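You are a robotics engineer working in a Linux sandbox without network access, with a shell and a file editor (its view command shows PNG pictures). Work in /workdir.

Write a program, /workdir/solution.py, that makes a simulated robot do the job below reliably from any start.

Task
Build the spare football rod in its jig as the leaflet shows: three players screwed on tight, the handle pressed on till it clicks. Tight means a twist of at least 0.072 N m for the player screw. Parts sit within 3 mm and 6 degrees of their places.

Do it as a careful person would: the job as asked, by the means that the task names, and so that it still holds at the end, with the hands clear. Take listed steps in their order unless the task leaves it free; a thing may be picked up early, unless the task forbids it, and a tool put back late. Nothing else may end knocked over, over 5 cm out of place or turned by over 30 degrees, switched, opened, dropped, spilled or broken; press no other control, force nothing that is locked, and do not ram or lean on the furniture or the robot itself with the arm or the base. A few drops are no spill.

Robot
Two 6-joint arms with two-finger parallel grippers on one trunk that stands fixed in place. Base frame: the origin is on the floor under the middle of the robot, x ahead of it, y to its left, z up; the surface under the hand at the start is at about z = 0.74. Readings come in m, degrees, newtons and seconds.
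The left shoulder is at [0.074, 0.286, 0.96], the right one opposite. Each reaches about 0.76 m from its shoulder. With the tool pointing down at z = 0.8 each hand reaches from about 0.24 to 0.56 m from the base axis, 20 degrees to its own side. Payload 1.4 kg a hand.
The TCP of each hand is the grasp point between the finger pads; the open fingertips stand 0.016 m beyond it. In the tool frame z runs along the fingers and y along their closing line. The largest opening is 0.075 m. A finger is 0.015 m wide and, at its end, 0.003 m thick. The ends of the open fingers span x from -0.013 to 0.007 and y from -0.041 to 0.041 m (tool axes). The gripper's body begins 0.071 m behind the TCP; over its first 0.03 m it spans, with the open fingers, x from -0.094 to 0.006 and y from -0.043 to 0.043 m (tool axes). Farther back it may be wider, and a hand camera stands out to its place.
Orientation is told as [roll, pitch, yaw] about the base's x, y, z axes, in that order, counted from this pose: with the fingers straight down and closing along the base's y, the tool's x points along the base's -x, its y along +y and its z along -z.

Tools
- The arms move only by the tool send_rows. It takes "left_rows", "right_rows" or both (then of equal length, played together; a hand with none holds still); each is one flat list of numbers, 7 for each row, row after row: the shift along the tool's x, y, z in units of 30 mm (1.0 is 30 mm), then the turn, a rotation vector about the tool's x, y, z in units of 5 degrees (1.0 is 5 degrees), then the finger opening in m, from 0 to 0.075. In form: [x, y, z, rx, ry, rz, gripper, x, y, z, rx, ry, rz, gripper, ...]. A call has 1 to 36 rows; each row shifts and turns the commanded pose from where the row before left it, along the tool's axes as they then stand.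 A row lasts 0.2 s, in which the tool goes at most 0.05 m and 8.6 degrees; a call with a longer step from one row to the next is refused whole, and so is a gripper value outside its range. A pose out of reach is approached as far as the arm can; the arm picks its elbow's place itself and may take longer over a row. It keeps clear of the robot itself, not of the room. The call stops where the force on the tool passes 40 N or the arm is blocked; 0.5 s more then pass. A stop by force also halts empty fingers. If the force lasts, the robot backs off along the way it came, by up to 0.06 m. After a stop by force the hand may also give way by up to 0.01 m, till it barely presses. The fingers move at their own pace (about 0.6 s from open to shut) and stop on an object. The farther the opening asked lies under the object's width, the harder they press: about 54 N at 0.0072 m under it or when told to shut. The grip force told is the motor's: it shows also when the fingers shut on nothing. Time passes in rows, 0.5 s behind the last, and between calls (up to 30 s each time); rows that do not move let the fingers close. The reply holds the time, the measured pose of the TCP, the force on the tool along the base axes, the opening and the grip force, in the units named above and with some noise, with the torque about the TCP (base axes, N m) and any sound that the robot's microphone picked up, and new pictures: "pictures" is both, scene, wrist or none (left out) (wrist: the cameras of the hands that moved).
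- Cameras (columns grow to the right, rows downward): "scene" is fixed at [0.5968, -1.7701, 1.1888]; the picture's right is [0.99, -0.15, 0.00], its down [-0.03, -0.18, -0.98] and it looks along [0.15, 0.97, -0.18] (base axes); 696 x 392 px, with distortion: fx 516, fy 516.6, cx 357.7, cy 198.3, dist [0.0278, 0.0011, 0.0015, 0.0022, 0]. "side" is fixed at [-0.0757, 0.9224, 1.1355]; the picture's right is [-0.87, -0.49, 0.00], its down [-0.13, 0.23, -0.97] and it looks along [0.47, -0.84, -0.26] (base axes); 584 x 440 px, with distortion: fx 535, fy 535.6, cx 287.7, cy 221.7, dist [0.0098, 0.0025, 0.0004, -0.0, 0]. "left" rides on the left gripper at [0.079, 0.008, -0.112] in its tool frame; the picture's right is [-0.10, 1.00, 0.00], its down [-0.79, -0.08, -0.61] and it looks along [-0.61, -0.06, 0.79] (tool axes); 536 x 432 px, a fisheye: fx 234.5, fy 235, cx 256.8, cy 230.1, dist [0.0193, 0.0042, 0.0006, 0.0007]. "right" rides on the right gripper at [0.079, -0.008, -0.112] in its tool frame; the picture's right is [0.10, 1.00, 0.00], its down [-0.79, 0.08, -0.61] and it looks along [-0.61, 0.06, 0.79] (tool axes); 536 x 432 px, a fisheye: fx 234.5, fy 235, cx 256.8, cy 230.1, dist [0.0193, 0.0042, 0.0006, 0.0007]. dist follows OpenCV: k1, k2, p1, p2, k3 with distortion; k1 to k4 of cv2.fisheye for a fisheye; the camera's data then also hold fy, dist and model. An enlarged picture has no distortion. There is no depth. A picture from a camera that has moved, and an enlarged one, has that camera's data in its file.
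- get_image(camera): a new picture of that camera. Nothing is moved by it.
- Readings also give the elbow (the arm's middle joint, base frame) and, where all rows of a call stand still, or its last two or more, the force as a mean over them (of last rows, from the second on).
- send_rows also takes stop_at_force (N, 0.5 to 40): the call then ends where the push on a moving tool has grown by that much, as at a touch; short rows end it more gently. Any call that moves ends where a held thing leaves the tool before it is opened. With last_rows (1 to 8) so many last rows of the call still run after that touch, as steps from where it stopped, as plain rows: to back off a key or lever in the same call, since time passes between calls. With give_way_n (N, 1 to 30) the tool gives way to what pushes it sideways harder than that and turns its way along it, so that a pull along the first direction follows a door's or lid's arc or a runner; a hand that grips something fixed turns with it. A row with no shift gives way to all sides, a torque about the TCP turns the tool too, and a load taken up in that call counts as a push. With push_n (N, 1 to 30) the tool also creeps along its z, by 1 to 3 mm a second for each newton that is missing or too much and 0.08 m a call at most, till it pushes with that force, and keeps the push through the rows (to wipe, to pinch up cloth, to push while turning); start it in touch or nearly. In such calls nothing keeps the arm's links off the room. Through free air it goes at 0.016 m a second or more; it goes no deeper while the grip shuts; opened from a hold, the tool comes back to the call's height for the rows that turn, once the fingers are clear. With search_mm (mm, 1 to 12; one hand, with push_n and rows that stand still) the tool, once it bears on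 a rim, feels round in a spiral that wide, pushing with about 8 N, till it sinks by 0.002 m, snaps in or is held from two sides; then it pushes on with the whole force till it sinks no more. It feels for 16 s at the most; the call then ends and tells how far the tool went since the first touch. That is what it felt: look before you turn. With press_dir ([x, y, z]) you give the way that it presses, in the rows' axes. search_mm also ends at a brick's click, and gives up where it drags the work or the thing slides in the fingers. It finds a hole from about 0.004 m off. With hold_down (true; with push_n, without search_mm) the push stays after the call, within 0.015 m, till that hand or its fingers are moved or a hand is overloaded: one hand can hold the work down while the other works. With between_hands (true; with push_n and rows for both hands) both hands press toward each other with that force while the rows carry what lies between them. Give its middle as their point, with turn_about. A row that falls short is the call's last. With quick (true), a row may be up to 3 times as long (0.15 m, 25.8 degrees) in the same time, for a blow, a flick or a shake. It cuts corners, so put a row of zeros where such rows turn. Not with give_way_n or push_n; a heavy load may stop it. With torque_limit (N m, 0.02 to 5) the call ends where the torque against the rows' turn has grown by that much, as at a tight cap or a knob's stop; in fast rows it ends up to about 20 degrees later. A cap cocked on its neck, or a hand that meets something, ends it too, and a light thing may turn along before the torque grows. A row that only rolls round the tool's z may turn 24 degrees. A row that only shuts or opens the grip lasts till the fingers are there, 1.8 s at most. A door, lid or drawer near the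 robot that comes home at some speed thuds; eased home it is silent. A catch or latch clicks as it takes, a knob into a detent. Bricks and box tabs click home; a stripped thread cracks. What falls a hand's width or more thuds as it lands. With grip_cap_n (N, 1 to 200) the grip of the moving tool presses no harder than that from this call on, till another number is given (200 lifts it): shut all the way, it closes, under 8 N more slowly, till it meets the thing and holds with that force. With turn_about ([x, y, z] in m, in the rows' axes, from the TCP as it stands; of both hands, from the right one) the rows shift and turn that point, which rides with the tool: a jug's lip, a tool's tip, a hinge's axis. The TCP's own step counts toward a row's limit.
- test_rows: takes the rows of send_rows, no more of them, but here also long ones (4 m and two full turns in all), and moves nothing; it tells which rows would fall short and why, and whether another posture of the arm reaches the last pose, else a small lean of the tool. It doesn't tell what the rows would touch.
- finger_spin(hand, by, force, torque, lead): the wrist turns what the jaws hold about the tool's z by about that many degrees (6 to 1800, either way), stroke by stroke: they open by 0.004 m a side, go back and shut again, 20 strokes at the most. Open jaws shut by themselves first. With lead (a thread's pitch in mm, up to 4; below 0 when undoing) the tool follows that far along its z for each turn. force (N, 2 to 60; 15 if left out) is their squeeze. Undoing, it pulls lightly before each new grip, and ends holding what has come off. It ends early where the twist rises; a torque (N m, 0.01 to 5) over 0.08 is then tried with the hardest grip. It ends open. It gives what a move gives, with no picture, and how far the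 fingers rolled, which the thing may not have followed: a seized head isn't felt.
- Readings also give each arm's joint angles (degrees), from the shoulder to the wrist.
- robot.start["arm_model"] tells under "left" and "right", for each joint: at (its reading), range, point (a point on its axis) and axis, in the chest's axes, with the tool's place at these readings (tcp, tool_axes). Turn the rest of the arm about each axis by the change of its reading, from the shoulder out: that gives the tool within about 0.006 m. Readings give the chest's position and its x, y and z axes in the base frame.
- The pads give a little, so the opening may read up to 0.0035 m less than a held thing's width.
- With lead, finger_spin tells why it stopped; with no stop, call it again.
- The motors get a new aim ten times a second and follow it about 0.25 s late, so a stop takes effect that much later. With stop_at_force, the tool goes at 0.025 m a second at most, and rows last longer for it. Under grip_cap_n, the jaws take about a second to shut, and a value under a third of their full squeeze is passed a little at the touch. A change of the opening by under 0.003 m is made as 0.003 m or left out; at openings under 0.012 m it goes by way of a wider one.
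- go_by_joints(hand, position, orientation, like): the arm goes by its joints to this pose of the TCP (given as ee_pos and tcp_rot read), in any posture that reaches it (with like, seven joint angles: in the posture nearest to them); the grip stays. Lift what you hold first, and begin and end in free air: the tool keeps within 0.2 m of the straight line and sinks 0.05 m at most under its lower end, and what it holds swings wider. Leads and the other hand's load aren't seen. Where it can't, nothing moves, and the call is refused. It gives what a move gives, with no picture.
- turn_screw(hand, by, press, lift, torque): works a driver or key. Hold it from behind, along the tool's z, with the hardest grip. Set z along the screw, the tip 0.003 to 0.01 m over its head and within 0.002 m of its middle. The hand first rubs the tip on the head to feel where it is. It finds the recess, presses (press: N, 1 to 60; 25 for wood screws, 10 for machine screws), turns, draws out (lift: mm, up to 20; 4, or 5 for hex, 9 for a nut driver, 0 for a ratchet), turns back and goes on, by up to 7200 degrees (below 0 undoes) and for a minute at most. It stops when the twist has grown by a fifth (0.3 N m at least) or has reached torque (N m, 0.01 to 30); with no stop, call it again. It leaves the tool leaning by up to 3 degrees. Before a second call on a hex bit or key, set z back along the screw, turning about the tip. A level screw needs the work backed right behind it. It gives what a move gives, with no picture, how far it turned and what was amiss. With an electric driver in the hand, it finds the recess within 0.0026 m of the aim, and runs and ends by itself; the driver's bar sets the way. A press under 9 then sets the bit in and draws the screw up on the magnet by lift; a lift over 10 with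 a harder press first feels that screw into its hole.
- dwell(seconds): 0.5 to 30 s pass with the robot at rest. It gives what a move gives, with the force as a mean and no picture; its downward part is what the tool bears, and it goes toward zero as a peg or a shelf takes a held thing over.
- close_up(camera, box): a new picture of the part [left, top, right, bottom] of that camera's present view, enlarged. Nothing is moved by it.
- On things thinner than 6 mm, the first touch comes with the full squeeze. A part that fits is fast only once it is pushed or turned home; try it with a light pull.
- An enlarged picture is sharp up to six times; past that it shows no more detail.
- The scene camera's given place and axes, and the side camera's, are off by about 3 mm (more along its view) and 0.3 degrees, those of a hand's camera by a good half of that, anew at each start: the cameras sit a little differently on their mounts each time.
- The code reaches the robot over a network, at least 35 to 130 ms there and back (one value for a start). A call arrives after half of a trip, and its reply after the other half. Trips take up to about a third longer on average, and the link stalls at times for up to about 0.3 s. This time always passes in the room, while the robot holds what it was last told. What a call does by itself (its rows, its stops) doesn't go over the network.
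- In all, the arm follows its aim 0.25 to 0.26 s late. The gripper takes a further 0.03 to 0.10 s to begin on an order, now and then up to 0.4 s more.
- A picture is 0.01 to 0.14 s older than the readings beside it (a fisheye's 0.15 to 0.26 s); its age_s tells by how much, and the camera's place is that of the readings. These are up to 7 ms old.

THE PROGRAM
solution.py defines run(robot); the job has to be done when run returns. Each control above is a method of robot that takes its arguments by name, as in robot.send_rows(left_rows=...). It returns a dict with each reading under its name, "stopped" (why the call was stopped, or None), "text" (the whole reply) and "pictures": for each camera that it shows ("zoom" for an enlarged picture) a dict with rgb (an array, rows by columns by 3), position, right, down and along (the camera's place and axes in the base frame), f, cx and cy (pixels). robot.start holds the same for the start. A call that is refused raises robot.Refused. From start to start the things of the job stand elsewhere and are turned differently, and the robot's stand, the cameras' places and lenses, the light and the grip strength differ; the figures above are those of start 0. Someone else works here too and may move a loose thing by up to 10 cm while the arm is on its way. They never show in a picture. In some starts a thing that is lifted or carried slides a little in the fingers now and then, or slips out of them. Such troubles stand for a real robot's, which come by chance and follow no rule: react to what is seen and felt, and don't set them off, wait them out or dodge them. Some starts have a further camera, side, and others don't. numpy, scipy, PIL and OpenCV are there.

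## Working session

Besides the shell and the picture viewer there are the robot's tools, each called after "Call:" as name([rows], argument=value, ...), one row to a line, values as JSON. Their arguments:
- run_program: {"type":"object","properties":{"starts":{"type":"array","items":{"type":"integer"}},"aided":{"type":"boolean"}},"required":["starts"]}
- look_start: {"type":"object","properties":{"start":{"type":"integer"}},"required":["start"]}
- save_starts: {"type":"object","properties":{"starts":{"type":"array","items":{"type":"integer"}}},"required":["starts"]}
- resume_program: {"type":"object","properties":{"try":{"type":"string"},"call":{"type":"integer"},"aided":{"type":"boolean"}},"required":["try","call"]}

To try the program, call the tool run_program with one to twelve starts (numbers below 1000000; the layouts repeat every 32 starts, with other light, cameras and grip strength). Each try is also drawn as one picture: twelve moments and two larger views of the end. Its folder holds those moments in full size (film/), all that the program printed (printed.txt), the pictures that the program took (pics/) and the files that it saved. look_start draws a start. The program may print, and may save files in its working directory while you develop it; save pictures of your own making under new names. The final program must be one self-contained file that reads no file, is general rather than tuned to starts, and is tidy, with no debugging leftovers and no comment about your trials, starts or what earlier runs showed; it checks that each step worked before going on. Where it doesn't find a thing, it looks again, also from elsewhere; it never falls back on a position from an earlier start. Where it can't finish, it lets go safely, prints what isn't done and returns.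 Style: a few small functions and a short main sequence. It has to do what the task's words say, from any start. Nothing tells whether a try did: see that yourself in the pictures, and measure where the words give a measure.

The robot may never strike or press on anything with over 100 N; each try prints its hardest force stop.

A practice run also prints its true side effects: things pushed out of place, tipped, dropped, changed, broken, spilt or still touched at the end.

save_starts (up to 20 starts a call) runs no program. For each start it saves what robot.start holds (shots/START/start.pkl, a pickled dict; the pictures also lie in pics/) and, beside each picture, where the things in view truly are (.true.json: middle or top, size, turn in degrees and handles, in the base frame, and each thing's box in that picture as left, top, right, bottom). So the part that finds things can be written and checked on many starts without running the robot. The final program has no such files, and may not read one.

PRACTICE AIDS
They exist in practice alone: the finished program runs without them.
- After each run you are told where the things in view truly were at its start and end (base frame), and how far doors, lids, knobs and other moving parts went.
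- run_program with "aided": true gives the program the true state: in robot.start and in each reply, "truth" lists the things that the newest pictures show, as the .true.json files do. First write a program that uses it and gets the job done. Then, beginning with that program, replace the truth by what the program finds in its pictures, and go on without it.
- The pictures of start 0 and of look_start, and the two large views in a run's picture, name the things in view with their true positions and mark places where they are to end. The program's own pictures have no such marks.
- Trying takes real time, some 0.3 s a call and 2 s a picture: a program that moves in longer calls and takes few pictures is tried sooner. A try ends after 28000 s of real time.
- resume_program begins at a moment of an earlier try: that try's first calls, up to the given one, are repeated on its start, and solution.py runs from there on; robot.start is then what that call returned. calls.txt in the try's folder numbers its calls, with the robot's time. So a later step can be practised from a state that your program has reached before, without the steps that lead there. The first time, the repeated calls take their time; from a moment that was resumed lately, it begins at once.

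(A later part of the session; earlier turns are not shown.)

```bash
cd /workdir; cat src/e_bench.py src/f_find.py
```

```text
# ---------------------------------------------------------------- the bench and the ways over it

class Thing:
    def __init__(self, shape, T):
        self.shape, self.T = shape, T

    def __iter__(self):
        return iter((self.shape, self.T))

    def boxes(self):
        return [apply(self.T, list(itertools.product(*solid.T))) for solid in self.shape.solids]

    def skin(self):
        return np.vstack([grid(*solid, 0.012) for solid in self.shape.solids])


class Relief:
    """How high things stand over each mm of the table, with three widths of margin."""
    CORNER, SIZE = np.array([-0.45, -0.85]), np.array([900, 1700])

    def __init__(self, things):
        top = np.full(self.SIZE, TABLE - 1.5 * MM, np.float32)
        for box in sorted((box for thing in things for box in thing.boxes()), key=lambda box: box[:, 2].max()):
            cv2.fillConvexPoly(top, cv2.convexHull(self.cell(box)[:, ::-1].astype(np.int32)), box[:, 2].max())
        self.tight, self.easy, self.wide = (cv2.dilate(top, np.ones((n, n), np.uint8)) for n in (2, 7, 25))
        self.wide += 6 * MM

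    def cell(self, points):
        return np.clip((points[..., :2] - self.CORNER) / MM + 0.5, 0, self.SIZE - 1).astype(int)

    def room(self, heights, points):
        """How far each set of points stays above the things."""
        cell = self.cell(points)
        return (points[..., 2] - heights[cell[..., 0], cell[..., 1]]).min(-1)

    def admits(self, arm, q, opening, heights, load=None):
        """Whether the arm is in reach and clear at each of these readings; the fingers and their load keep over `heights`."""
        fine = arm.reaches(q)
        tool, chain = arm.at(q[fine]), frames(q[fine] + arm.error[OFFSET])
        forearm = np.linspace(chain[2][..., :3, 3], chain[3][..., :3, 3], 8, axis=-2) + arm.error[BASE] - 0.05 * Z
        opening = np.broadcast_to(opening, fine.shape)[fine, None, None]
        parts = [(heights, apply(tool, finger(side, opening, BLADE))) for side in (1, -1)] + [(self.wide, apply(tool, WRIST)), (self.wide, forearm)]
        fine[fine] = np.all([self.room(*part) > 0 for part in parts + ([] if load is None else [(heights, apply(tool, load))])], 0)
        return fine


class Bench:
    """The two arms and all that is known to be on the table."""

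    def __init__(self, robot):
        self.arms = [Arm(robot, 'left'), Arm(robot, 'right')]
        self.things = [Thing(JIG, np.eye(4))]
        self.unseen = self.add(UNSEEN, shift(z=TABLE))

    def add(self, shape, T):
        self.things.append(Thing(shape, T))
        return self.things[-1]

    def all(self, shape):
        return [thing for thing in self.things if thing.shape is shape]

    def but(self, *skip):
        return [thing for thing in self.things if thing not in skip]

    def travel(self, arm, goal, held=None):
        """Takes the arm to these readings, over as low a way as is clear; the other arm makes room."""
        for other in self.arms:
            if other is not arm and not other.parked:
                self.park(other)
        self.route(arm, goal, held)
        arm.parked = False

    def park(self, arm):
        self.route(arm, np.array([55 * arm.side, 0, 105, 75, 0, 0.0]))
        arm.parked = True

    def route(self, arm, goal, held=None):
        relief, rng = Relief(self.but(held)), np.random.default_rng(0)
        load = None if held is None else apply(inv(arm.tool) @ held.T, held.skin())
        for size in (0, 2, 4, 7, 11, 16, 24, 34):
            ends = np.array([arm.q, goal]) + size * (np.array([0, -1, 0, 0.5, 0, 0]) + 0.45 * rng.normal(size=(24, 2, 6)))
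            ends[0] = np.array([arm.q, goal]) + size * np.array([0, -1, 0, 0.5, 0, 0])
            for corners in ends[:1 if size == 0 else None]:
                corners = [arm.q, *corners, goal]
                way = np.vstack([np.linspace(a, b, int(np.abs((b - a) / STRIDE).max()) + 2)[1:] for a, b in zip(corners, corners[1:])])
                middle = np.minimum(*(apart(forward(way), forward(q))[0] for q in (arm.q, goal))) > 0.02
                if (relief.admits(arm, way[middle], arm.width, relief.wide, load).all()
                        and relief.admits(arm, way[:-1][~middle[:-1]][1:], arm.width, relief.tight, load).all()):
                    return arm.follow(np.vstack([way[1:-1:2], goal]))
        raise Trouble('no clear way was found')

    def look_at(self, point, distance, radius, aside=0, arms=None):
        """An enlarged view of the table round a point, from as nearly above as an arm gets; `aside` picks another side."""
        relief, best = Relief(self.things), []
        for arm in arms or self.arms:
            bearing = np.degrees(np.arctan2(*(point - arm.error[BASE])[1::-1]))
            yaw, tilt = (a.ravel() for a in np.meshgrid(np.arange(-90, 91, 15.0), np.arange(-20, 51, 5.0)))
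            hands = hand_at(np.zeros(3), bearing + yaw, tilt)
            sight = apply(hands, CAMERA + np.linspace(0, distance, 60)[:, None] * unit((-0.27, 0, 1)))
            hands, sight = pose(p=point - sight[:, -1]) @ hands, sight + point - sight[:, -1:]
            q = arm.joints(hands)
            cost = np.abs(tilt + 15 - abs(aside) / 2) + 0.15 * np.abs(yaw - aside) + 8 * arm.parked
            hidden = relief.room(relief.wide - 6 * MM, np.where(sight[..., 2:] > point[2] + 0.018, sight, sight[:, :1]))
            cost += np.clip(-hidden / MM * 3, 0, 30) + 1000 * ~relief.admits(arm, q, arm.width, relief.wide)
            best.append((cost.min(), q[cost.argmin()], arm))
        cost, q, arm = min(best, key=lambda b: b[0])
        if cost > 1000:
            raise Trouble('no arm can look there')
        self.travel(arm, q)
        return arm, arm.look(round_about(point, radius))


# ---------------------------------------------------------------- finding things

def find_jig(arm, view):
    """Matches a plan of the board, light wood with dark nests, for each likely error of the camera's axes."""
    step, eye = 3 * MM, view.eye
    corner = np.array([-0.105, -0.25])
    x, y = np.meshgrid(np.arange(corner[0], 0.065, step), np.arange(corner[1], 0.305, step), indexing='ij')
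    board = np.full(x.shape, 0.4, np.float32)
    for (low, high), shade in [(JIG.solids[-2], 1)] + [(solid, 0) for solid in JIG.dark]:
        board[(x > low[0] - MM) & (x < high[0] + MM) & (y > low[1] - MM) & (y < high[1] + MM)] = shade
    board -= cv2.GaussianBlur(board, (0, 0), 8)
    best = []
    for angles in itertools.product((-5, -2.5, 0, 2.5, 5), (-5, -2.5, 0, 2.5, 5), (-8, -4, 0, 4, 8)):
        view.eye = pose(Rotation.from_euler('xyz', angles, degrees=True).as_matrix() @ eye[:3, :3], eye[:3, 3])
        points, colour, seen = view.plan(corner - (0.15, 0.25), (0.2, 0.55), BOARD + 4 * MM, step)
        wood = np.log(np.maximum(colour[..., 0] - 0.5 * colour[..., 2], 0) + 20)
        wood = (wood - cv2.GaussianBlur(wood * seen, (0, 0), 8) / (cv2.GaussianBlur(seen * np.float32(1), (0, 0), 8) + 1e-3)) * seen
        match = cv2.matchTemplate(wood.astype(np.float32), board, cv2.TM_CCOEFF_NORMED)
        off = np.linalg.norm(points[:match.shape[0], :match.shape[1], :2] - corner, axis=-1)
        match[off > 0.07 + 3 * arm.unsure[0, 0] ** 0.5] = -1
        place = points[np.unravel_index(match.argmax(), match.shape)][:2] - corner
        best.append((match.max(), eye @ inv(view.eye) @ shift(*place)))
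    view.eye = eye
    return any(arm.fix(view, guess=guess, unsure=doubt(4, 1.5)) for _, guess in sorted(best, key=lambda b: -b[0])[:3])


def ramp(value, low, high):
    return np.clip((value - low) / (high - low), 0, 1)


def marks(view):
    """How blue, wooden, orange, red, rough and light each pixel is."""
    size = max(1.0, view.lens['f'] * -view.eye[2, 2] / (view.eye[2, 3] - TABLE) / 1900)
    log = np.log(cv2.GaussianBlur(view.rgb, (0, 0), 0.8 * size ** 0.5) + 12)
    warm, green, light = log[..., 0] - log[..., 2], log[..., 1] - (log[..., 0] + log[..., 2]) / 2, log.mean(-1)
    grey = (np.abs(warm) < 0.2) & (np.abs(green) < 0.1) & (light > np.median(light) - 0.4)
    warm, green, light = (value - np.median(value[grey]) for value in (warm, green, light))
    rough = cv2.GaussianBlur(np.abs(light - cv2.GaussianBlur(light, (0, 0), 2 * size ** 0.5)), (0, 0), 1.5 * size)
    rough = ramp(rough - 2 * np.median(rough), 0.01 / size, 0.055 / size)
    red, wooden = ramp(-green, 0.15, 0.3), ramp(np.abs(cv2.GaussianBlur(warm, (0, 0), 3 * size)) / size ** 0.4, 0.13, 0.2)
    return dict(blue=ramp(-warm, 0.3, 0.55), wood=ramp(warm, 0.07, 0.16) * (1 - red), orange=ramp(warm, 0.45, 0.65) * (1 - red),
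                red=red, rough=rough, steel=rough * (1 - cv2.dilate(wooden, np.ones((9, 9)))), light=ramp(light, -0.6, 0.2))


def lying(height, pitch=0):
    return shift(z=TABLE + height * MM) @ turn(Y, pitch)


# For each kind: how it lies on the table, the heights at which it is sought, and the patches
# (mark, from x, to x, half width, weight) of its look from above; later patches are painted over earlier ones.
HALF_LOOK = [('blue', -85, 30, 24, -0.7), ('blue', -22, 17, 15, 1), ('blue', -61, -37, 8, 1)]
LOOKS = {
    BACK: (lying(14), (11,), HALF_LOOK),
    FRONT: (lying(0), (11,), HALF_LOOK),
    HANDLE: (lying(15.5), (16,), [('orange', -62, 62, 27, -0.7), ('orange', -50, 50, 15, 1)]),
    SCREWDRIVER: (lying(15), (18,), [('red', -60, 65, 24, -0.3), ('red', -48, -26, 15, 1), ('red', 34, 54, 10, 1)]),
    SCREW_BLOCK: (lying(20), (20,), [('wood', -30, 30, 60, -0.7), ('wood', -20, 20, 50, 1)]),
    TOOL_BLOCK: (lying(70), (0, 70), [('wood', -62, 62, 45, -0.7), ('wood', -52, 52, 35, 1)]),
    RESTING_ROD: (lying(22), (22,), [('rough', -345, 285, 14, -0.5), ('rough', -330, 270, 8, 1), ('red', -285, -275, 8, 20)]),
    LEAFLET: (lying(0), (2,), [('rough', -14, 0, 180, -0.5), ('rough', -2, 3, 180, 1)]),
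    SCREW: (lying(4.8, 4.35), (3.5,), [('steel', -6, 37, 10, -0.4), ('rough', -14, -4, 5, -1), ('rough', 35, 45, 5, -1), ('steel', 0, 31, 3.5, 1), ('steel', -0.5, 5, 5.5, 1)]),
}


def plan_of(views, mark, low, high, heights, step, hidden):
    """The mean of a mark over the views, as seen from above; what the `hidden` things cover is left out."""
    x, y = np.meshgrid(np.arange(low[0], high[0], step), np.arange(low[1], high[1], step), indexing='ij')
    total, weight = np.zeros(x.shape), np.full(x.shape, 0.01)
    for view in views:
        view.marks = getattr(view, 'marks', None) or marks(view)
        bare = view.without(hidden)
        pixels = [view.project(np.stack([x, y, np.full(x.shape, TABLE + z * MM)], -1)) for z in heights]
        seen = np.all([bare.sees(p) for p in pixels], 0) / ((x - view.eye[0, 3]) ** 2 + (y - view.eye[1, 3]) ** 2 + 0.01) ** 2
        total += seen * np.min([sample(view.marks[mark], p) for p in pixels], 0)
        weight += seen
    return (total / weight).astype(np.float32), weight > 1


def spot(views, shape, low, high, hidden=(), headings=range(0, 360, 8), step=1.5 * MM, count=1):
    """The likeliest places of a thing that lies on the table between two corners, with their scores (1 is a full match)."""
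    origin, heights, patches = LOOKS[shape]
    corners = np.array([(x, y, 0) for _, a, b, w, _ in patches for x in (a, b) for y in (w, -w)]) * MM
    reach = np.ceil(np.abs(apply(turn(Z, list(headings)), corners)).max((0, 1))[:2] / step).astype(int)
    plans = {mark: plan_of(views, mark, low - reach * step, high + reach * step, heights, step, hidden)[0] for mark, *_ in patches}
    cells = np.stack(np.meshgrid(*(np.arange(-n, n + 1) * step / MM for n in reach), indexing='ij'), -1)
    best = way = -1.0
    for angle in headings:
        x, y = np.moveaxis(cells @ turn(Z, angle)[:2, :2], -1, 0)
        paint = {mark: np.zeros(x.shape, np.float32) for mark in plans}
        for mark, a, b, w, weight in patches:
            paint[mark] += (weight - paint[mark]) * np.clip(0.5 + np.minimum(np.minimum(x - a, b - x), w - np.abs(y)) * MM / step, 0, 1)
        score = sum(cv2.matchTemplate(plans[mark], paint[mark], cv2.TM_CCORR) for mark in plans) / sum(p[p > 0].sum() for p in paint.values())
        way, best = np.where(score > best, angle, way), np.maximum(score, best)
    found = []
    for _ in range(count):
        cell = np.unravel_index(best.argmax(), best.shape)
        found.append((best[cell], shift(*(low + np.array(cell) * step)) @ turn(Z, way[cell]) @ origin))
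        footprint = (apply(found[-1][1], corners)[:, 1::-1] - low[::-1]) / step
        cv2.fillConvexPoly(best, cv2.convexHull(footprint.astype(np.int32)), -1)
    return found


def calibrate(bench):
    """Finds the jig, and lets each arm learn its errors from several views of it."""
    left, right = bench.arms
    if not find_jig(left, left.look()):
        raise Trouble('the jig was not found')
    right.error[BASE] = left.error[BASE] + np.subtract(SHOULDERS['right'], SHOULDERS['left'])
    right.unsure[BASE, BASE] = left.unsure[BASE, BASE] + np.eye(3) * 0.006 ** 2
    find_jig(right, right.look())
    for arm in bench.arms:
        arm.find_fingers()
        for y, aside in ((0.19, 0), (0.05, 70), (0.15, -70), (0.1, 0)):
            _, view = bench.look_at(np.array([-0.02, arm.side * y, BOARD]), 0.22, 0.12, aside, [arm])
            arm.fix(view)
        arm.find_fingers()


def refine(bench, view, thing, unsure):
    """Fits a thing's outline near where it is thought to be; says whether it is there."""
    T, share, _ = fit(view, thing.shape, thing.T, unsure, bench.but(thing, bench.unseen))
    note('refine', view, thing, T, share)
    if share > 0.5:
        thing.T = T
    return share > 0.5


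def find_near(bench, view, thing, radius):
    """Seeks a thing on the table within the radius of where it was; says whether it is there."""
    middle, small = thing.T[:2, 3], thing.shape is SCREW
    low, high = np.maximum(middle - radius, NEAR - 0.01), np.minimum(middle + radius, FAR)
    (score, T), = spot([view], thing.shape, low, high, bench.but(thing, bench.unseen), range(0, 360, 4 if small else 8), (0.5 if small else 1.5) * MM)
    note('near', view, thing, T, score)
    if score < 0.55:
        return False
    thing.T = T
    return small or refine(bench, view, thing, doubt((3, 3, 1.5), (1, 1, 5)))


def is_front(views, T):
    """Whether the half at T is a front: its head and its stripe are light, while a back's head is brown."""
    light = []
    for x in (26, -16):
        middle = apply(T, x * MM * X)[:2]
        light.append(plan_of(views, 'light', middle - 2 * MM, middle + 3 * MM, (12,), MM, ())[0].mean())
    return sum(light) > 0.9


def survey(bench):
    """Looks the table over and takes stock of all that is on it."""
    tiles = ((-.16, -.55), (.02, -.58), (.06, -.45), (-.16, -.35), (-.02, -.33), (.15, -.35), (.15, -.15), (-.16, -.15),
             (-.16, .05), (.15, .05), (.15, .25), (-.16, .25), (-.16, .42), (.06, .42))
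    views = []
    for x, y in tiles:
        arm, view = bench.look_at(np.array([x, y, TABLE]), 0.3, 0.125)
        arm.fix(view)
        views.append(view)
    bench.things.remove(bench.unseen)
    for score, T in spot(views, BACK, NEAR, FAR, bench.things, count=6):
        if score > 0.45:
            bench.add(*((FRONT, T @ shift(z=-14 * MM)) if is_front(views, T) else (BACK, T)))
    for shape in (HANDLE, SCREWDRIVER, TOOL_BLOCK, SCREW_BLOCK):
        (score, T), = spot(views, shape, NEAR, FAR, bench.things)
        if score > 0.5:
            bench.add(shape, T)
    (score, T), = spot(views, RESTING_ROD, np.array([0.05, -0.15]), np.array([0.25, 0.25]), bench.things, np.arange(75, 105, 0.5))
    bench.add(RESTING_ROD, T)
    (score, T), = spot(views, LEAFLET, np.array([T[0, 3] + 0.03, 0]), np.array([0.3, 0.06]), bench.things, range(-16, 17))
    bench.add(LEAFLET, T)
    return spot(views, SCREW, NEAR, FAR, bench.things, step=MM, count=7)
```

```bash
cd /workdir; cat src/g_carry.py src/h_build.py; cat dev/hooks.py dev/e16.py dev/e12.py; cat /tmp/t.py
```

```text
# ---------------------------------------------------------------- taking things and putting them down

HOVER = 30 * MM


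class Grips:
    """Ways to hold a thing: the tool's `poses` in the thing's frame, the `widths` between the pads, the `openings`
    on the way in and what each `costs`. Only the `fine` ones serve to build with; the rest, to lay a thing handier."""

    def __init__(self, shape, *families):
        low, high = np.swapaxes(shape.solids, 0, 1) + [[[-MM]], [[MM]]]
        rows = [row for row in itertools.chain(*families)
                for points in [apply(row[0], np.vstack([finger(side, row[2], BLADE) for side in (1, -1)]))[:, None]]
                if not ((points > low) & (points < high)).all(-1).any()]
        self.poses, self.widths, self.openings, self.costs, self.fine = map(np.array, zip(*rows))


def flat_grips(x, low, width, yaws, skews, tilts, leans, fine):
    """Grips across a thing at x that keep the fingertips over the height `low`."""
    for yaw, skew, tilt, lean, gap in itertools.product(yaws, skews, tilts, leans, (16, 8)):
        sine, cosine = np.abs(np.sin(np.radians([skew, tilt, lean]))), np.cos(np.radians(skew))
        opening = (width + gap + 16 * sine[0]) / cosine + 12 * sine[2]
        tip = np.array([x, 0, low + 6 * sine[1] + opening / 2 * sine[2]]) * MM
        cost = abs(tilt - tilts[0]) / 10 + abs(lean) / 3 + abs(skew) / 5 + (gap < 10) * 2 + (not fine) * 2
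        yield hand_at(tip, yaw + skew, tilt, lean), width * MM, min(opening, 75) * MM, cost, fine


def half_grips(shape, low, *more):
    tilts, skews = (5, -20, -10, 0, 10, 15, 20, 25, 30, 35, 40, 45), (0, 15, -15, 30, -30)
    return Grips(shape, flat_grips(-17, low + 5, 30, (0, 180), (0,), tilts, (0,), True),
                 flat_grips(-16, low + 2, 30, (0, 180), skews, tilts, (0, 10, -10), False),
                 flat_grips(-50, low + 1.5, 15.7, (0, 180), skews, tilts, (0, 10, -10), False),
                 *(flat_grips(*family, (90, -90), (0,), tilts, (0,), False) for family in more))


def rod_grips():
    for tilt, lean, depth in itertools.product((0, -10, 10, 20), range(-50, 51, 5), (8, 6.5, 5)):
        yield hand_at(-36 * MM * X, 180, tilt, lean) @ shift(z=depth * MM), 16 * MM, 24 * MM, abs(lean) / 15 + abs(tilt) / 10 - depth / 2 + 4, True


def screw_grips():
    """To build with, a screw is held by its head with the hand leaning far back, so that it can be stood upright."""
    flat = inv(lying(4.8, 4.35)) @ shift(z=TABLE)
    for tilt, gap in itertools.product((-35, -32, -38, -28), (12, 7)):
        T = flat @ hand_at(3.5 * MM * X, 180, tilt) @ shift(x=6 * MM)
        yield T, 9 * MM, (9 + gap) * MM, abs(tilt + 35) / 3 + (gap < 10) * 2, True
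    tilts = (0, -20, -10, 10, 20, 25, 30, 35, 40)
    for family in ((2, 0, 9, (0, 180), (0, 15, -15, 30, -30), tilts, (0, 10, -10)), (15.5, 0, 31, (90, -90), (0,), tilts, (0,))):
        for T, *rest in flat_grips(*family, False):
            corner = np.sign(T[2, 0]) * 5 * MM * (abs(T[2, 0]) > 0.25)
            yield (flat @ pose(p=corner * unit(T[:3, 0] * (1, 1, 0))) @ T, *rest)


GRIPS = {BACK: half_grips(BACK, -14, (22, -6, 28)), FRONT: half_grips(FRONT, 0, (-2.5, 11, 39)),
         RESTING_ROD: Grips(RESTING_ROD, rod_grips()), SCREW: Grips(SCREW, screw_grips())}


def strain(arm, relief, tools, openings):
    """What it costs an arm to come down to each of these poses; infinite where it cannot."""
    q, above = arm.joints(tools), arm.joints(pose(p=HOVER * upward(tools)) @ tools)
    openings = np.broadcast_to(openings, tools.shape[:-2])
    cost = np.maximum(12 - np.minimum(spare(q), spare(above)), 0) / 2
    fine = (cost < 4.5) & arm.reaches(above)
    fine[fine] = relief.admits(arm, q[fine], openings[fine], relief.tight)
    cost[fine] += 5 * ~relief.admits(arm, q[fine], openings[fine], relief.easy)
    return np.where(fine, cost, np.inf)


def free_places(bench, thing, relief):
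    """Places on the table, at any heading, where the thing would lie well clear of all else."""
    x, y, yaw = np.meshgrid(np.arange(NEAR[0] + 0.03, 0.1, 0.025), np.arange(NEAR[1] + 0.1, FAR[1] - 0.08, 0.03), np.arange(0, 360, 30.0))
    places = (shift(x, y) @ turn(Z, yaw) @ LOOKS[thing.shape][0]).reshape(-1, 4, 4)
    points = apply(places, thing.skin()[::5]) * (1, 1, 0) + (TABLE + 7 * MM) * Z
    clear = np.all([relief.room(relief.wide, points + step) > 0 for step in round_about(0, 0.008)], 0)
    return places[clear & (points[..., 0].min(-1) > NEAR[0] + 0.012)]


def plan(bench, thing, goals, later=()):
    """Chooses the arm, the grip and the place for a thing's next move: one of its goals, or else a place on the
    table from which it can be taken to one. `later` are things that will be in the way by then."""
    grips, now, then = GRIPS[thing.shape], Relief(bench.but(thing)), Relief(bench.but(thing) + list(later))
    arms, fine = bench.arms, np.flatnonzero(grips.fine)
    take = np.array([strain(arm, now, thing.T @ grips.poses, grips.openings) + grips.costs for arm in arms])
    give = np.full(take.shape + (len(goals),), np.inf)
    for k, arm in enumerate(arms):
        give[k, fine] = strain(arm, then, goals @ grips.poses[fine, None], grips.openings[fine, None])
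    direct = take[..., None] + give
    if later:
        direct += np.array([strain(arm, then, thing.T @ grips.poses, grips.openings) for arm in arms])[..., None]
    k, n, goal = np.unravel_index(direct.argmin(), direct.shape)
    best = direct.min(), arms[k], n, goals[goal], True
    if best[0] > 12 and thing.shape is not RESTING_ROD:
        places = free_places(bench, thing, then)
        way = 10 * (apart(places, thing.T)[0] + apart(places, goals[0])[0])
        places, way = places[np.argsort(way)[:900]], np.sort(way)[:900]
        legs = []
        for costs in (take, give.min(-1) + grips.costs):
            pairs = [(k, n) for k in (0, 1) for n in np.argsort(costs[k])[:8] if np.isfinite(costs[k, n])]
            legs.append((pairs, np.array([strain(arms[k], then, places @ grips.poses[n], grips.openings[n]) + costs[k, n] for k, n in pairs])))
        (pairs, first), (_, second) = legs
        if len(first) and len(second):
            total = first + second.min(0) + way + 4
            pair, place = np.unravel_index(total.argmin(), total.shape)
            if total.min() < best[0]:
                best = total.min(), arms[pairs[pair][0]], pairs[pair][1], places[place], False
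    if np.isinf(best[0]):
        raise Trouble('no grip was found for it')
    return best[1:]


def seek(bench, thing):
    """Looks where a thing lies now: at its old place, and round it from other sides."""
    for radius, aside in ((0.02, 0), (0.11, 0), (0.11, 60), (0.11, -60)):
        middle = apply(thing.T, thing.skin().mean(0))
        arm, view = bench.look_at(middle, 0.2 + radius, (0.05 if thing.shape is SCREW else 0.1) + radius / 2, aside)
        arm.fix(view, bench.but(bench.things[0]))
        if find_near(bench, view, thing, radius):
            return
    raise Trouble('it is not where it was')


def around(thing):
    return np.vstack(thing.boxes())


def check_hold(bench, arm, thing, hold, also=np.zeros((0, 3))):
    """Sees how the thing sits in the hand, and where the jig is if it shows; gives the thing's pose in the tool's frame."""
    thing.T = arm.tool @ hold
    view, slide = arm.look(np.vstack([around(thing), also])), carried(shift(z=-0.01) @ hold)
    if not any(refine(bench, view, thing, slide @ doubt((size, 0.5, size), (1, 2 * size, 1)) @ slide.T) for size in (1.5, 6)):
        raise Trouble('it is not in the hand')
    hold = inv(arm.tool) @ thing.T
    arm.fix(view, bench.but(bench.things[0]))
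    thing.T = arm.tool @ hold
    return hold


def take(bench, arm, thing, n):
    """Shuts the hand on a thing that lies there, with its nth grip; gives the thing's pose in the tool's frame."""
    grips = GRIPS[thing.shape]
    grip, width, up = grips.poses[n], grips.widths[n], upward(thing.T @ grips.poses[n])
    bench.travel(arm, arm.joints(pose(p=HOVER * up) @ thing.T @ grip))
    arm.grip(grips.openings[n])
    small = thing.shape is SCREW
    for lift in (16 * MM, 0):
        view = arm.look(around(thing), 20)
        if not (not small and refine(bench, view, thing, doubt((3, 3, 1.5), (1, 1, 3))) or find_near(bench, view, thing, 0.015)):
            raise Trouble('it is not where it was')
        arm.land(pose(p=lift * up) @ thing.T @ grip, (3 if lift else 1.3) * MM, small and not lift)
    note('grip', arm, thing, grip)
    if small:
        thing.T = shift(z=apply(arm.tool, TIP * Z)[2] - apply(thing.T @ grip, TIP * Z)[2]) @ thing.T
    off = untwist(inv(thing.T @ grip) @ arm.tool) * (1, 0, 1, 0, 1, 0)
    arm.grip(0)
    if not width - 5 * MM < arm.width < width + (2 if grips.fine[n] else 12) * MM:
        let_go(arm, grips.openings[n])
        raise Trouble('the fingers did not shut on it')
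    return inv(grip @ twist(off))


def lift(bench, arm, thing, hold):
    """Lifts a thing off the table, drawing it out first if something stands over it."""
    relief, skin = Relief(bench.but(thing)), apply(arm.tool @ hold, thing.skin())
    steps = np.vstack([np.zeros(3)] + [size * turn(Z, np.arange(0, 360, 45))[:, :3, 0] for size in (0.005, 0.01, 0.02)])
    aside = steps[np.argmax(relief.room(relief.easy, skin + steps[:, None] + 8 * MM * Z) > 0)]
    if aside.any():
        arm.glide(pose(p=aside + MM * Z) @ arm.tool, step=0.003)
    arm.glide(shift(z=HOVER) @ arm.tool)
    thing.T = arm.tool @ hold


def let_go(arm, opening):
    arm.grip(opening)
    arm.glide(pose(p=HOVER * upward(arm.tool)) @ arm.tool, step=0.006)


def lay(bench, arm, thing, hold, place, opening):
    """Lays the held thing on the table."""
    bench.travel(arm, arm.joints(shift(z=HOVER) @ place @ inv(hold)), thing)
    arm.glide(shift(z=-1.5 * MM) @ place @ inv(hold), step=0.004)
    thing.T = place
    let_go(arm, opening)


def fetch(bench, thing, goals):
    """Brings a thing into a hand that can take it to one of its goals; gives that arm, the hold, the goal and the opening."""
    for _ in range(5):
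        seek(bench, thing)
        arm, n, place, direct = plan(bench, thing, goals)
        grips = GRIPS[thing.shape]
        note('plan', arm, thing, n, place, direct)
        hold = take(bench, arm, thing, n)
        lift(bench, arm, thing, hold)
        if direct:
            return arm, hold, place, grips.openings[n]
        lay(bench, arm, thing, hold, place, grips.openings[n])
    raise Trouble('it could not be taken')


# ---------------------------------------------------------------- building

def astray(arm, half, goal):
    """How far a half's corners lie from their places; what the camera tells along its line of sight counts for less."""
    corners = np.array([(-70, 0, 0), (10, 15, 0), (10, -15, 0)]) * MM
    off, ray = apply(half.T, corners) - apply(goal, corners), unit(apply(goal, corners) - apply(arm.tool, CAMERA))
    return np.linalg.norm(off - 0.65 * ray * (off * ray).sum(1, keepdims=True), axis=1).max()


def seat(bench, arm, half, hold, goal):
    """Sets a held half down on its place again and again, each time with a better aim, till it sinks in."""
    near, miss = round_about(goal[:3, 3] - (0.02, 0, 0.014), 0.06), np.zeros(6)
    bench.travel(arm, arm.joints(shift(z=HOVER) @ goal @ inv(hold)), half)
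    hold = check_hold(bench, arm, half, hold, near)
    for n in range(16):
        aim = goal @ twist(-miss * FLAT) @ shift(z=(10 if n == 0 else -4) * MM)
        miss += max(0.6 / (1 + n / 2), 0.3) * (arm.peck(aim, hold, 23 * MM * Z) - miss)
        note('peck', n, mm(inv(goal) @ arm.tool @ hold), 'miss', (miss * 1000)[:3].round(1))
        hold = check_hold(bench, arm, half, hold, near)
        note('seen', mm(inv(goal) @ half.T), 'astray %.1f' % (astray(arm, half, goal) * 1000))
        if astray(arm, half, goal) < 1.6 * MM:
            return
    raise Trouble('it did not go in')


def place_half(bench, half, goal):
    arm, hold, _, opening = fetch(bench, half, goal[None])
    seat(bench, arm, half, hold, goal)
    let_go(arm, opening)
    hold = check_hold(bench, arm, half, inv(arm.tool) @ goal, round_about(goal[:3, 3] - (0.02, 0, 0.014), 0.06))
    note('END', mm(inv(goal) @ half.T), 'astray %.1f' % (astray(arm, half, goal) * 1000))
    half.T = goal


def lay_rod(bench, rod):
    """Lays the rod in the grooves, a little short of the stop, and slides it home."""
    goal = shift(y=-4 * MM) @ turn(Z, 90)
    arm, view = bench.look_at(apply(rod.T, -0.23 * X), 0.22, 0.1)
    arm.fix(view, bench.but(bench.things[0]))
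    if not refine(bench, view, rod, doubt((5, 7, 1), (0.2, 0.2, 1))):
        raise Trouble('the rod is not in its rest')
    arm, n, *_ = plan(bench, rod, goal[None])
    hold = take(bench, arm, rod, n)
    rod.shape, middle = ROD, apply(hold, -30 * MM * X)
    bench.add(ROD_REST, rod.T)
    arm.send([arm.aim] * 3, load=np.array([4.2 * Z, middle]))
    for place in (shift(z=0.06) @ rod.T, shift(z=0.038) @ goal):
        arm.glide(place @ inv(hold), step=0.008)
    miss = np.zeros(6)
    for n, height in enumerate((16, 12, 12, -1)):
        hold = check_hold(bench, arm, rod, hold)
        note('seen', mm(inv(goal) @ rod.T))
        miss += 0.8 / (1 + n / 2) * (arm.peck(goal @ twist(-miss) @ shift(z=height * MM), hold, 20 * MM * Z) - miss)
        note('peck', n, mm(inv(goal) @ arm.tool @ hold), 'miss', (miss * 1000)[:3].round(1))
    for force, y in (((0, 0, -2), 0), ((0, 4, -1), 3), ((0, 10, -1), 6), ((0, 2, -1), 4.5)):
        arm.send([arm.joints(shift(y=y * MM) @ goal @ inv(hold))] * 5, load=np.array([force, middle]))
        note('push', force, mm(inv(goal) @ arm.tool @ hold), arm.reply[arm.hand + '_force'], arm.aim - arm.q)
        hold = check_hold(bench, arm, rod, hold)
        note('seen', mm(inv(goal) @ rod.T))
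    arm.send([arm.aim] * 3, 24 * MM, load=np.zeros((2, 3)))
    let_go(arm, 24 * MM)
    rod.T = turn(Z, 90)


# ---- dev hooks
import pickle
np.set_printoptions(precision=2, suppress=True, linewidth=200)
LOG, MOVES, TRUTH = [], [], {}
def mm(T):
    d = untwist(T); return np.r_[d[:3] * 1000, np.degrees(d[3:])].round(1)
def keep(tag, view, arm, **more):
    LOG.append(dict(tag=tag, lens=view.lens, eye=view.eye, free=np.packbits(view.free), aside=view.aside, mount=arm.mount(arm.error), tool=arm.tool, width=arm.width, hand=arm.hand, q=arm.q,
                    error=arm.error.copy(), unsure=arm.unsure.copy(), truth=view.truth if hasattr(view, 'truth') else None, **more))
def dump():
    pickle.dump(LOG, open('log.pkl', 'wb')); pickle.dump(MOVES, open('moves.pkl', 'wb'))
_send = Arm.send
def send_logged(self, aims, *a, **k):
    q0, aim0 = self.q, self.aim
    try:
        return _send(self, aims, *a, **k)
    finally:
        MOVES.append(dict(hand=self.hand, q0=q0, aim0=aim0, aims=np.atleast_2d(aims), q=self.q, aim=self.aim, force=self.reply[self.hand + '_force'], torque=self.reply[self.hand + '_torque'], told=self.told, width=self.width, clock=self.reply['clock']))
Arm.send = send_logged
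class Spy:
    def __init__(self, robot):
        self._r, self.start, self.Refused, self.truth, self.n = robot, robot.start, robot.Refused, robot.start.get('truth'), 0
    def __getattr__(self, name):
        def call(**k):
            r = getattr(self._r, name)(**k); self.n += 1
            if r.get('truth'): self.truth = r['truth']
            return r
        return call
_look = Arm.look
def look_logged(self, *a, **k):
    view = _look(self, *a, **k); view.truth = getattr(self.robot, 'truth', None); return view
Arm.look = look_logged
NAMES = {JIG: 'jig', BACK: 'back', FRONT: 'front', HANDLE: 'handle', ROD: 'rod', RESTING_ROD: 'rrod', SCREW: 'screw', SCREW_BLOCK: 'sblock', TOOL_BLOCK: 'tblock', SCREWDRIVER: 'driver', ROD_REST: 'rest', LEAFLET: 'leaflet', UNSEEN: 'unseen'}
NOTES, VIEWS, CTX = open('notes.txt', 'w'), [], {}
def say(*a):
    print('[%d]' % CTX['robot'].n, *a, file=NOTES, flush=True)
def place_text(T):
    return '(%.1f %.1f %.1f | %.1f %.1f %.1f)' % (*(T[:3, 3] * 1000), *Rotation.from_matrix(T[:3, :3]).as_euler('xyz', degrees=True))
def note(tag, *a):
    if tag in ('fix', 'refine', 'near'):
        view, thing, T, share = a
        if not hasattr(view, 'number'):
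            view.number = len(LOG); LOG.append(dict(tag=tag, lens=view.lens, eye=view.eye, free=np.packbits(view.free), items=[], truth=getattr(view, 'truth', None), n=CTX['robot'].n, **getattr(view, 'more', {})))
        LOG[view.number]['items'].append((tag, NAMES.get(thing.shape, 'jig'), view.eye, thing.T, T, share))
        say('v%d' % view.number, tag, NAMES.get(thing.shape), '%.2f' % share, place_text(T), 'moved', mm(inv(thing.T) @ T))
    elif tag == 'plan':
        arm, thing, n, place, direct = a; g = GRIPS[thing.shape]
        say('PLAN', arm.hand, NAMES[thing.shape], place_text(thing.T), 'grip', place_text(g.poses[n] @ inv(pose(DOWN))), round(g.openings[n], 4), 'to', place_text(place), direct)
    elif tag == 'grip':
        arm, thing, grip = a
        say('grip off', mm(inv(thing.T @ grip) @ arm.tool), 'q', arm.q.round(0))
    else:
        say(tag, *a)
def look_logged(self, *a, **k):
    view = _look(self, *a, **k); view.truth = getattr(self.robot, 'truth', None); view.more = dict(tool=self.tool, hand=self.hand, width=self.width, q=self.q); return view
Arm.look = look_logged
def save_state(bench, name='state.pkl'):
    for a in bench.arms: a.lens0 = {k: v for k, v in a.lens.items() if k != 'rgb'}
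    pickle.dump(dict(things=[(NAMES[t.shape], t.T) for t in bench.things], arms=[{k: v for k, v in a.__dict__.items() if k not in ('robot', 'reply')} for a in bench.arms], n=CTX['robot'].n), open(name, 'wb'))
def resumed(robot):
    s = pickle.loads(STATE); shapes = {v: k for k, v in NAMES.items()}
    robot = CTX['robot'] = Spy(robot); robot.n = s['n']
    bench = Bench.__new__(Bench); bench.unseen = None; bench.arms = []
    bench.things = [Thing(shapes[n], T) for n, T in s['things']]
    for d in s['arms']:
        a = Arm.__new__(Arm); a.__dict__.update(d); a.robot = robot; a.__dict__.setdefault('aim', inverse(a.command)); a.__dict__.setdefault('load', np.zeros((2, 3))); a.lens = dict(a.lens0, rgb=np.zeros((432, 536, 3))); bench.arms.append(a)
    return bench

def run(robot):
    bench = resumed(robot); robot = CTX['robot']
    try:
        for half, y in zip(sorted(bench.all(FRONT), key=lambda t: -t.T[1, 3]), NESTS):
            place_half(bench, half, shift(y=y))
        for y in NESTS:
            for aside in (0, 70, -60):
                arm, v = bench.look_at(np.array([-.02, y, 0]), .17, .07, aside)
                arm.fix(v, bench.but(bench.things[0]))
        for screw in bench.all(SCREW):
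            for aside in (0, 70):
                arm, v = bench.look_at(apply(screw.T, .015 * X), .17, .025, aside); note('refine', v, screw, screw.T, 1)
        save_state(bench)
    finally:
        dump()

def orbit(bench, y, tag):
    for aside, dist in ((0, .17), (50, .17), (-50, .17), (90, .19), (-90, .19), (20, .3)):
        try:
            arm, v = bench.look_at(np.array([-.02, y, -.01]), dist, .075, aside)
            arm.fix(v, bench.but(bench.things[0])); say('ORBIT', tag, y, len(LOG) - 1)
        except Trouble as e: say(e)

def run(robot):
    robot = CTX['robot'] = Spy(robot)
    bench = Bench(robot)
    try:
        calibrate(bench)
        for s, T in survey(bench)[:3]: bench.add(SCREW, T)
        for t in bench.things: say(NAMES[t.shape], place_text(t.T))
        orbit(bench, 0, 'empty')
        for thing, y in zip(sorted(bench.all(BACK), key=lambda t: -t.T[1, 3]), NESTS):
            arm, hold, goal, opening = fetch(bench, thing, shift(y=y)[None])
            seat(bench, arm, thing, hold, goal, 5 * MM)
            let_go(arm, thing, opening)
            v = arm.look(around(thing)); refine(bench, v, thing, doubt(2, 2)); h = inv(arm.tool) @ thing.T; arm.fix(v, [thing]); thing.T = arm.tool @ h
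            say('END', mm(inv(goal) @ thing.T)); print('END', mm(inv(goal) @ thing.T))
            thing.T = goal
        for y in NESTS: orbit(bench, y, 'full')
        save_state(bench)
    finally:
        dump()
exec(open('/workdir/dev/h.py').read())
import time
def pt(T): return '(%.0f %.0f | %.0f %.0f %.0f)'%(*(T[:2,3]*1000),*Rotation.from_matrix(T[:3,:3]).as_euler('xyz',degrees=True))
for n in (3,5,7,9,10,11):
    b=offline(n)
    for t in b.things[1:]: t.T=shift(z=.005)@t.T
    L=load(f'/workdir/runs/014_start{n}/log.pkl'); tr=truths(L)['player screw']
    for t in b.all(SCREW): b.things.remove(t)
    for p,yaw in tr: b.add(SCREW,shift(*p)@turn(Z,yaw-90 if 0 else yaw-104-(-178)-0)@shift(x=-.0155)@lying(4.8,4.35))
    for sh in (BACK,FRONT):
        for t,y in zip(b.all(sh),NESTS): t.T=shift(y=y)
    rod,=b.all(ROD); rod.T=turn(Z,90)
    for s,y in zip(sorted(b.all(SCREW),key=lambda t:-t.T[1,3]),NESTS):
        goals=shift(0,y,.036)@turn(Z,np.arange(-60,61,15.))@turn(Y,90)
        t0=time.time()
        try:
            arm,k,place,d=plan(b,s,goals); g=GRIPS[SCREW].poses[k]
            print(n,arm.hand,pt(s.T),pt(g@inv(pose(DOWN))),pt(place),d,arm.joints(s.T@g).round(),arm.joints(place@g).round(),'%.1fs'%(time.time()-t0))
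        except Trouble as e: print(n,pt(s.T),e)
```

```bash
cd /workdir; ls runs | tail -30; ls start0/pics; cat dev/tools.py; cat runs/022_start10/notes.txt | tail -30
```

```text
001_start0
003_start0
004_start1
005_start1
005_start2
006_start0
007_start0
008_start1
009_start1
010_start1
011_start1
012_start1
013_start1
013_start10
014_start10
014_start11
014_start3
014_start5
014_start7
014_start9
015_start10
016_start10
017_start10
018_start10
019_start10
020_start10
021_start10
022_start10
000_left.json
000_left.png
000_right.json
000_right.png
000_scene.json
000_scene.png
000_side.json
000_side.png
import pickle, glob, sys
from PIL import Image
np.set_printoptions(precision=3, suppress=True, linewidth=200)
def draw(view, items, scale=1, text=''):
    im = cv2.resize(view.lens['rgb'], None, fx=scale, fy=scale, interpolation=cv2.INTER_CUBIC)
    im[cv2.resize(view.free, im.shape[1::-1], interpolation=cv2.INTER_NEAREST) == 0, 2] //= 2
    for it in items:
        P, uv, n, tone = outline(view, *it)
        for u, t in zip(uv, tone):
            cv2.circle(im, tuple(int(x) for x in ((u + 0.5) * scale - 0.5) * 16), 12, (255, 0, 0) if t.any() else (0, 255, 0), -1, cv2.LINE_AA, 4)
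    cv2.putText(im, text, (5, 18), 0, 0.55, (255, 255, 0), 2)
    return im
def sheet(ims, out, cols=2, scale=1):
    if scale != 1: ims = [cv2.resize(i, None, fx=scale, fy=scale, interpolation=cv2.INTER_AREA) for i in ims]
    h = max(i.shape[0] for i in ims); w = max(i.shape[1] for i in ims)
    M = np.zeros((h * ((len(ims) + cols - 1) // cols), w * cols, 3), np.uint8)
    for k, i in enumerate(ims): M[k // cols * h:k // cols * h + i.shape[0], k % cols * w:k % cols * w + i.shape[1]] = i
    Image.fromarray(M).save(out)
def mm(T):
    d = untwist(T); return np.r_[d[:3] * 1000, np.degrees(d[3:])].round(1)
COL = [(200,0,0),(0,150,0),(0,0,220),(200,140,0),(160,0,160),(0,160,160),(0,0,0)]
def plot(series, title='', size=(430, 300), xs=None):
    im = np.full((size[1], size[0], 3), 255, np.uint8)
    lo = min(np.nanmin(s) for s in series); hi = max(np.nanmax(s) for s in series) + 1e-9
    xs = xs if xs is not None else [np.arange(len(s)) for s in series]
    x0 = min(np.min(x) for x in xs); x1 = max(np.max(x) for x in xs) + 1e-9
    f = lambda x, y: np.c_[40 + (np.asarray(x) - x0) / (x1 - x0) * (size[0] - 50), size[1] - 15 - (np.asarray(y) - lo) / (hi - lo) * (size[1] - 35)].astype(np.int32)
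    for v in np.linspace(lo, hi, 6):
        p = f([x0, x1], [v, v]); cv2.line(im, tuple(map(int, p[0])), tuple(map(int, p[1])), (220,) * 3); cv2.putText(im, '%.2f' % v, (0, int(p[0, 1])), 0, 0.35, (0, 0, 0))
    for k, (x, s) in enumerate(zip(xs, series)):
        cv2.polylines(im, [f(x, s)], False, COL[k % 7], 1, cv2.LINE_AA)
    cv2.putText(im, title + '  x:%.1f..%.1f' % (x0, x1), (60, 12), 0, 0.45, (0, 0, 0)); return im
def load(path):
    out = []
    for r in pickle.load(open(path, 'rb')):
        if isinstance(r, dict) and 'lens' in r:
            v = View(r['lens'], r['eye']); v.aside = r.get('aside')
            v.free = np.unpackbits(r['free'])[:v.free.size].reshape(v.free.shape); r['view'] = v
        out.append(r)
    return out
def bundle(make, par, free, obs, rounds=4):
    """obs: [view, T, others]"""
    for it in range(rounds):
        shape = make(par); H = np.zeros((len(free),) * 2); g = np.zeros(len(free)); ss = nn = 0
        shapes = [make({**par, k: par[k] + 1e-6}) for k in free]
        for o in obs:
            o[1], share, _ = fit(o[0], shape, o[1], doubt(3, 3), o[2], rough=False)
            if share < 0.35: continue
            P, uv, n, tone = outline(o[0], shape, o[1], o[2])
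            off, st = peaks(o[0], uv, n, tone, 5)
            w = st * np.exp(-0.5 * (off / (2.5 if it < rounds / 2 else 1.2)) ** 2); w /= w.sum(1, keepdims=True) + .15
            r = (w * off).sum(1) / (w.sum(1) + 1e-9); w = w.sum(1)
            Jp = np.einsum('ni,nij->nj', n, motion(o[0], o[1], P, uv))
            us = [outline(o[0], s, o[1], o[2])[1] for s in shapes]
            if any(len(u) != len(uv) for u in us): print('skip'); continue
            Js = np.stack([((u - uv) * n).sum(1) / 1e-6 for u in us], 1)
            A = Jp.T * w @ Jp + np.eye(6); B = Jp.T * w @ Js
            H += Js.T * w @ Js - B.T @ np.linalg.solve(A, B)
            g += Js.T * w @ r - B.T @ np.linalg.solve(A, Jp.T * w @ r)
            ss += (w * r * r).sum(); nn += w.sum()
        d = np.linalg.solve(H + np.eye(len(free)) * 3, g)
        for k, v in zip(free, d): par[k] += float(np.clip(v, -1, 1))
    print('rms %.2f' % np.sqrt(ss / nn), {k: round(par[k], 2) for k in free})
def truths(L):
    """name -> list of (xy in jig frame, yaw)"""
    th = {}
    for r in L:
        for t in (r.get('truth') or []):
            if 'size' in t: th[(t['name'], tuple(t['centre']))] = t
    o = np.array([t['centre'] for t in th.values() if t['name'] == 'screw block'][0][:2]) + (.061, .33)
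    out = {}
    for t in th.values(): out.setdefault(t['name'], []).append((np.array(t['centre'][:2]) - o, t['yaw']))
    return out
def note(*a): pass
SHAPES = dict(jig=JIG, back=BACK, front=FRONT, handle=HANDLE, rod=ROD, rrod=RESTING_ROD, screw=SCREW, sblock=SCREW_BLOCK, tblock=TOOL_BLOCK, driver=SCREWDRIVER, rest=ROD_REST, leaflet=LEAFLET)
def show(run, numbers, out='/tmp/a.png', cols=3, scale=1, bare=False):
    L = load(f'/workdir/runs/{run}/log.pkl'); ims = []
    for k in numbers:
        r = L[k]; last = {}
        for tag, name, eye, T0, T, share in r['items']: last[name] = (SHAPES[name], r['eye'] @ inv(eye) @ T, share)
        ims.append(draw(r['view'], [] if bare else [x[:2] for x in last.values()], 1, 'v%d ' % k + ' '.join('%s %.2f' % (n, x[2]) for n, x in last.items())))
    sheet(ims, out, cols, scale)
class _R: pass
def offline(n):
    rb = _R(); rb.start = pickle.load(open(f'/workdir/shots/{n}/start.pkl', 'rb')); b = Bench(rb)
    things, errors = pickle.load(open(f'/workdir/dev/lay{n}.pkl', 'rb'))
    b.things = [Thing(SHAPES[k], T) for k, T in things]
    for a, e in zip(b.arms, errors): a.error = e
    return b
[408] v20 refine front 0.98 (-91.7 -468.5 -47.8 | 0.4 0.0 90.0) moved [-0.6 -0.4 -0.3 -0.   0.1  0.4]
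[409] grip off [-0.9 -0.1  0.6  0.1 -0.2  0. ] q [ -12.   40.  101.   37.   11. -102.]
[415] v21 refine front 0.96 (0.9 -189.9 29.5 | -0.3 0.1 -0.2) moved [ 0.5  0.   0.6 -0.3 -0.  -0.3]
[415] v21 fix jig 0.92 (-1.8 0.0 -2.5 | 0.2 0.3 0.2) moved [-1.8  0.  -2.5  0.2  0.3  0.2]
[416] peck 0 [-2.2  0.4  8.3 -0.2  0.4 -0.2] miss [-1.3  0.2 -1. ]
[417] v22 refine front 0.87 (-3.8 -190.1 9.3 | -0.7 1.3 -0.6) moved [-1.6 -0.5  1.1 -0.5  0.9 -0.4]
[417] v22 fix jig 0.96 (0.6 -0.5 -0.5 | 0.1 -0.1 -0.2) moved [ 0.6 -0.5 -0.5  0.1 -0.1 -0.2]
[417] seen [-3.6  0.3 10.  -0.7  1.4 -0.5] astray 5.6
[418] peck 1 [-0.6 -0.1  0.2 -0.7 -0.1 -0.3] miss [-1.5  0.2  1.1]
[419] v23 refine front 0.96 (0.7 -189.7 -0.9 | -0.3 0.3 0.2) moved [ 1.3  0.5 -1.1  0.4  0.4  0.5]
[419] v23 fix jig 0.96 (0.5 -0.0 -0.5 | 0.1 0.0 -0.2) moved [ 0.5 -0.  -0.5  0.1  0.  -0.2]
[419] seen [ 0.7  0.2 -0.4 -0.3  0.4  0.3] astray 0.7
[423] v24 refine front 0.88 (0.6 -189.7 1.3 | 0.1 0.3 0.3) moved [0.6 0.3 1.3 0.1 0.3 0.3]
[423] v24 fix jig 0.96 (0.4 -0.1 1.7 | 0.1 0.1 -0.1) moved [ 0.4 -0.1  1.7  0.1  0.1 -0.1]
[423] END [0.5 0.4 0.4 0.1 0.3 0.3] astray 0.8
[428] v25 fix jig 0.95 (-0.0 0.3 -2.9 | -0.0 0.3 0.1) moved [-0.   0.3 -2.9 -0.   0.3  0.1]
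[431] v26 fix jig 1.00 (-0.3 2.0 -3.9 | 0.7 -0.0 -0.2) moved [-0.3  2.  -3.9  0.7 -0.  -0.2]
[434] v27 fix jig 0.97 (-0.3 -0.0 -2.0 | -0.3 0.3 0.2) moved [-0.3 -0.  -2.  -0.3  0.3  0.2]
[437] v28 fix jig 0.94 (-0.6 -1.4 -1.5 | -0.4 0.2 0.2) moved [-0.6 -1.4 -1.5 -0.4  0.2  0.2]
[440] v29 fix jig 1.00 (0.3 0.8 -0.8 | 0.1 0.2 -0.1) moved [ 0.3  0.8 -0.8  0.1  0.2 -0.1]
[443] v30 fix jig 1.00 (-1.3 -1.8 -2.3 | -0.6 0.6 0.2) moved [-1.3 -1.8 -2.3 -0.6  0.6  0.2]
[448] v31 fix jig 0.99 (-0.5 -0.4 -2.8 | -0.1 -0.0 0.3) moved [-0.5 -0.4 -2.8 -0.1 -0.   0.3]
[451] v32 fix jig 1.00 (-1.0 2.1 0.9 | 0.7 0.3 -0.1) moved [-1.   2.1  0.9  0.7  0.3 -0.1]
[454] v33 fix jig 0.97 (-2.4 -1.3 -3.3 | 0.0 0.5 0.2) moved [-2.4 -1.3 -3.3 -0.   0.5  0.2]
[457] v34 refine screw 1.00 (-203.0 -282.0 -39.5 | 0.0 0.0 64.0) moved [0. 0. 0. 0. 0. 0.]
[460] v35 refine screw 1.00 (-203.0 -282.0 -39.5 | 0.0 0.0 64.0) moved [0. 0. 0. 0. 0. 0.]
[463] v36 refine screw 1.00 (73.0 -204.0 -39.5 | 0.0 0.0 -104.0) moved [0. 0. 0. 0. 0. 0.]
[465] v37 refine screw 1.00 (73.0 -204.0 -39.5 | 0.0 0.0 -104.0) moved [0. 0. 0. 0. 0. 0.]
[468] v38 refine screw 1.00 (-44.0 -408.0 -39.5 | 0.0 0.0 168.0) moved [0. 0. 0. 0. 0. 0.]
[471] v39 refine screw 1.00 (-44.0 -408.0 -39.5 | 0.0 0.0 168.0) moved [0. 0. 0. 0. 0. 0.]
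```

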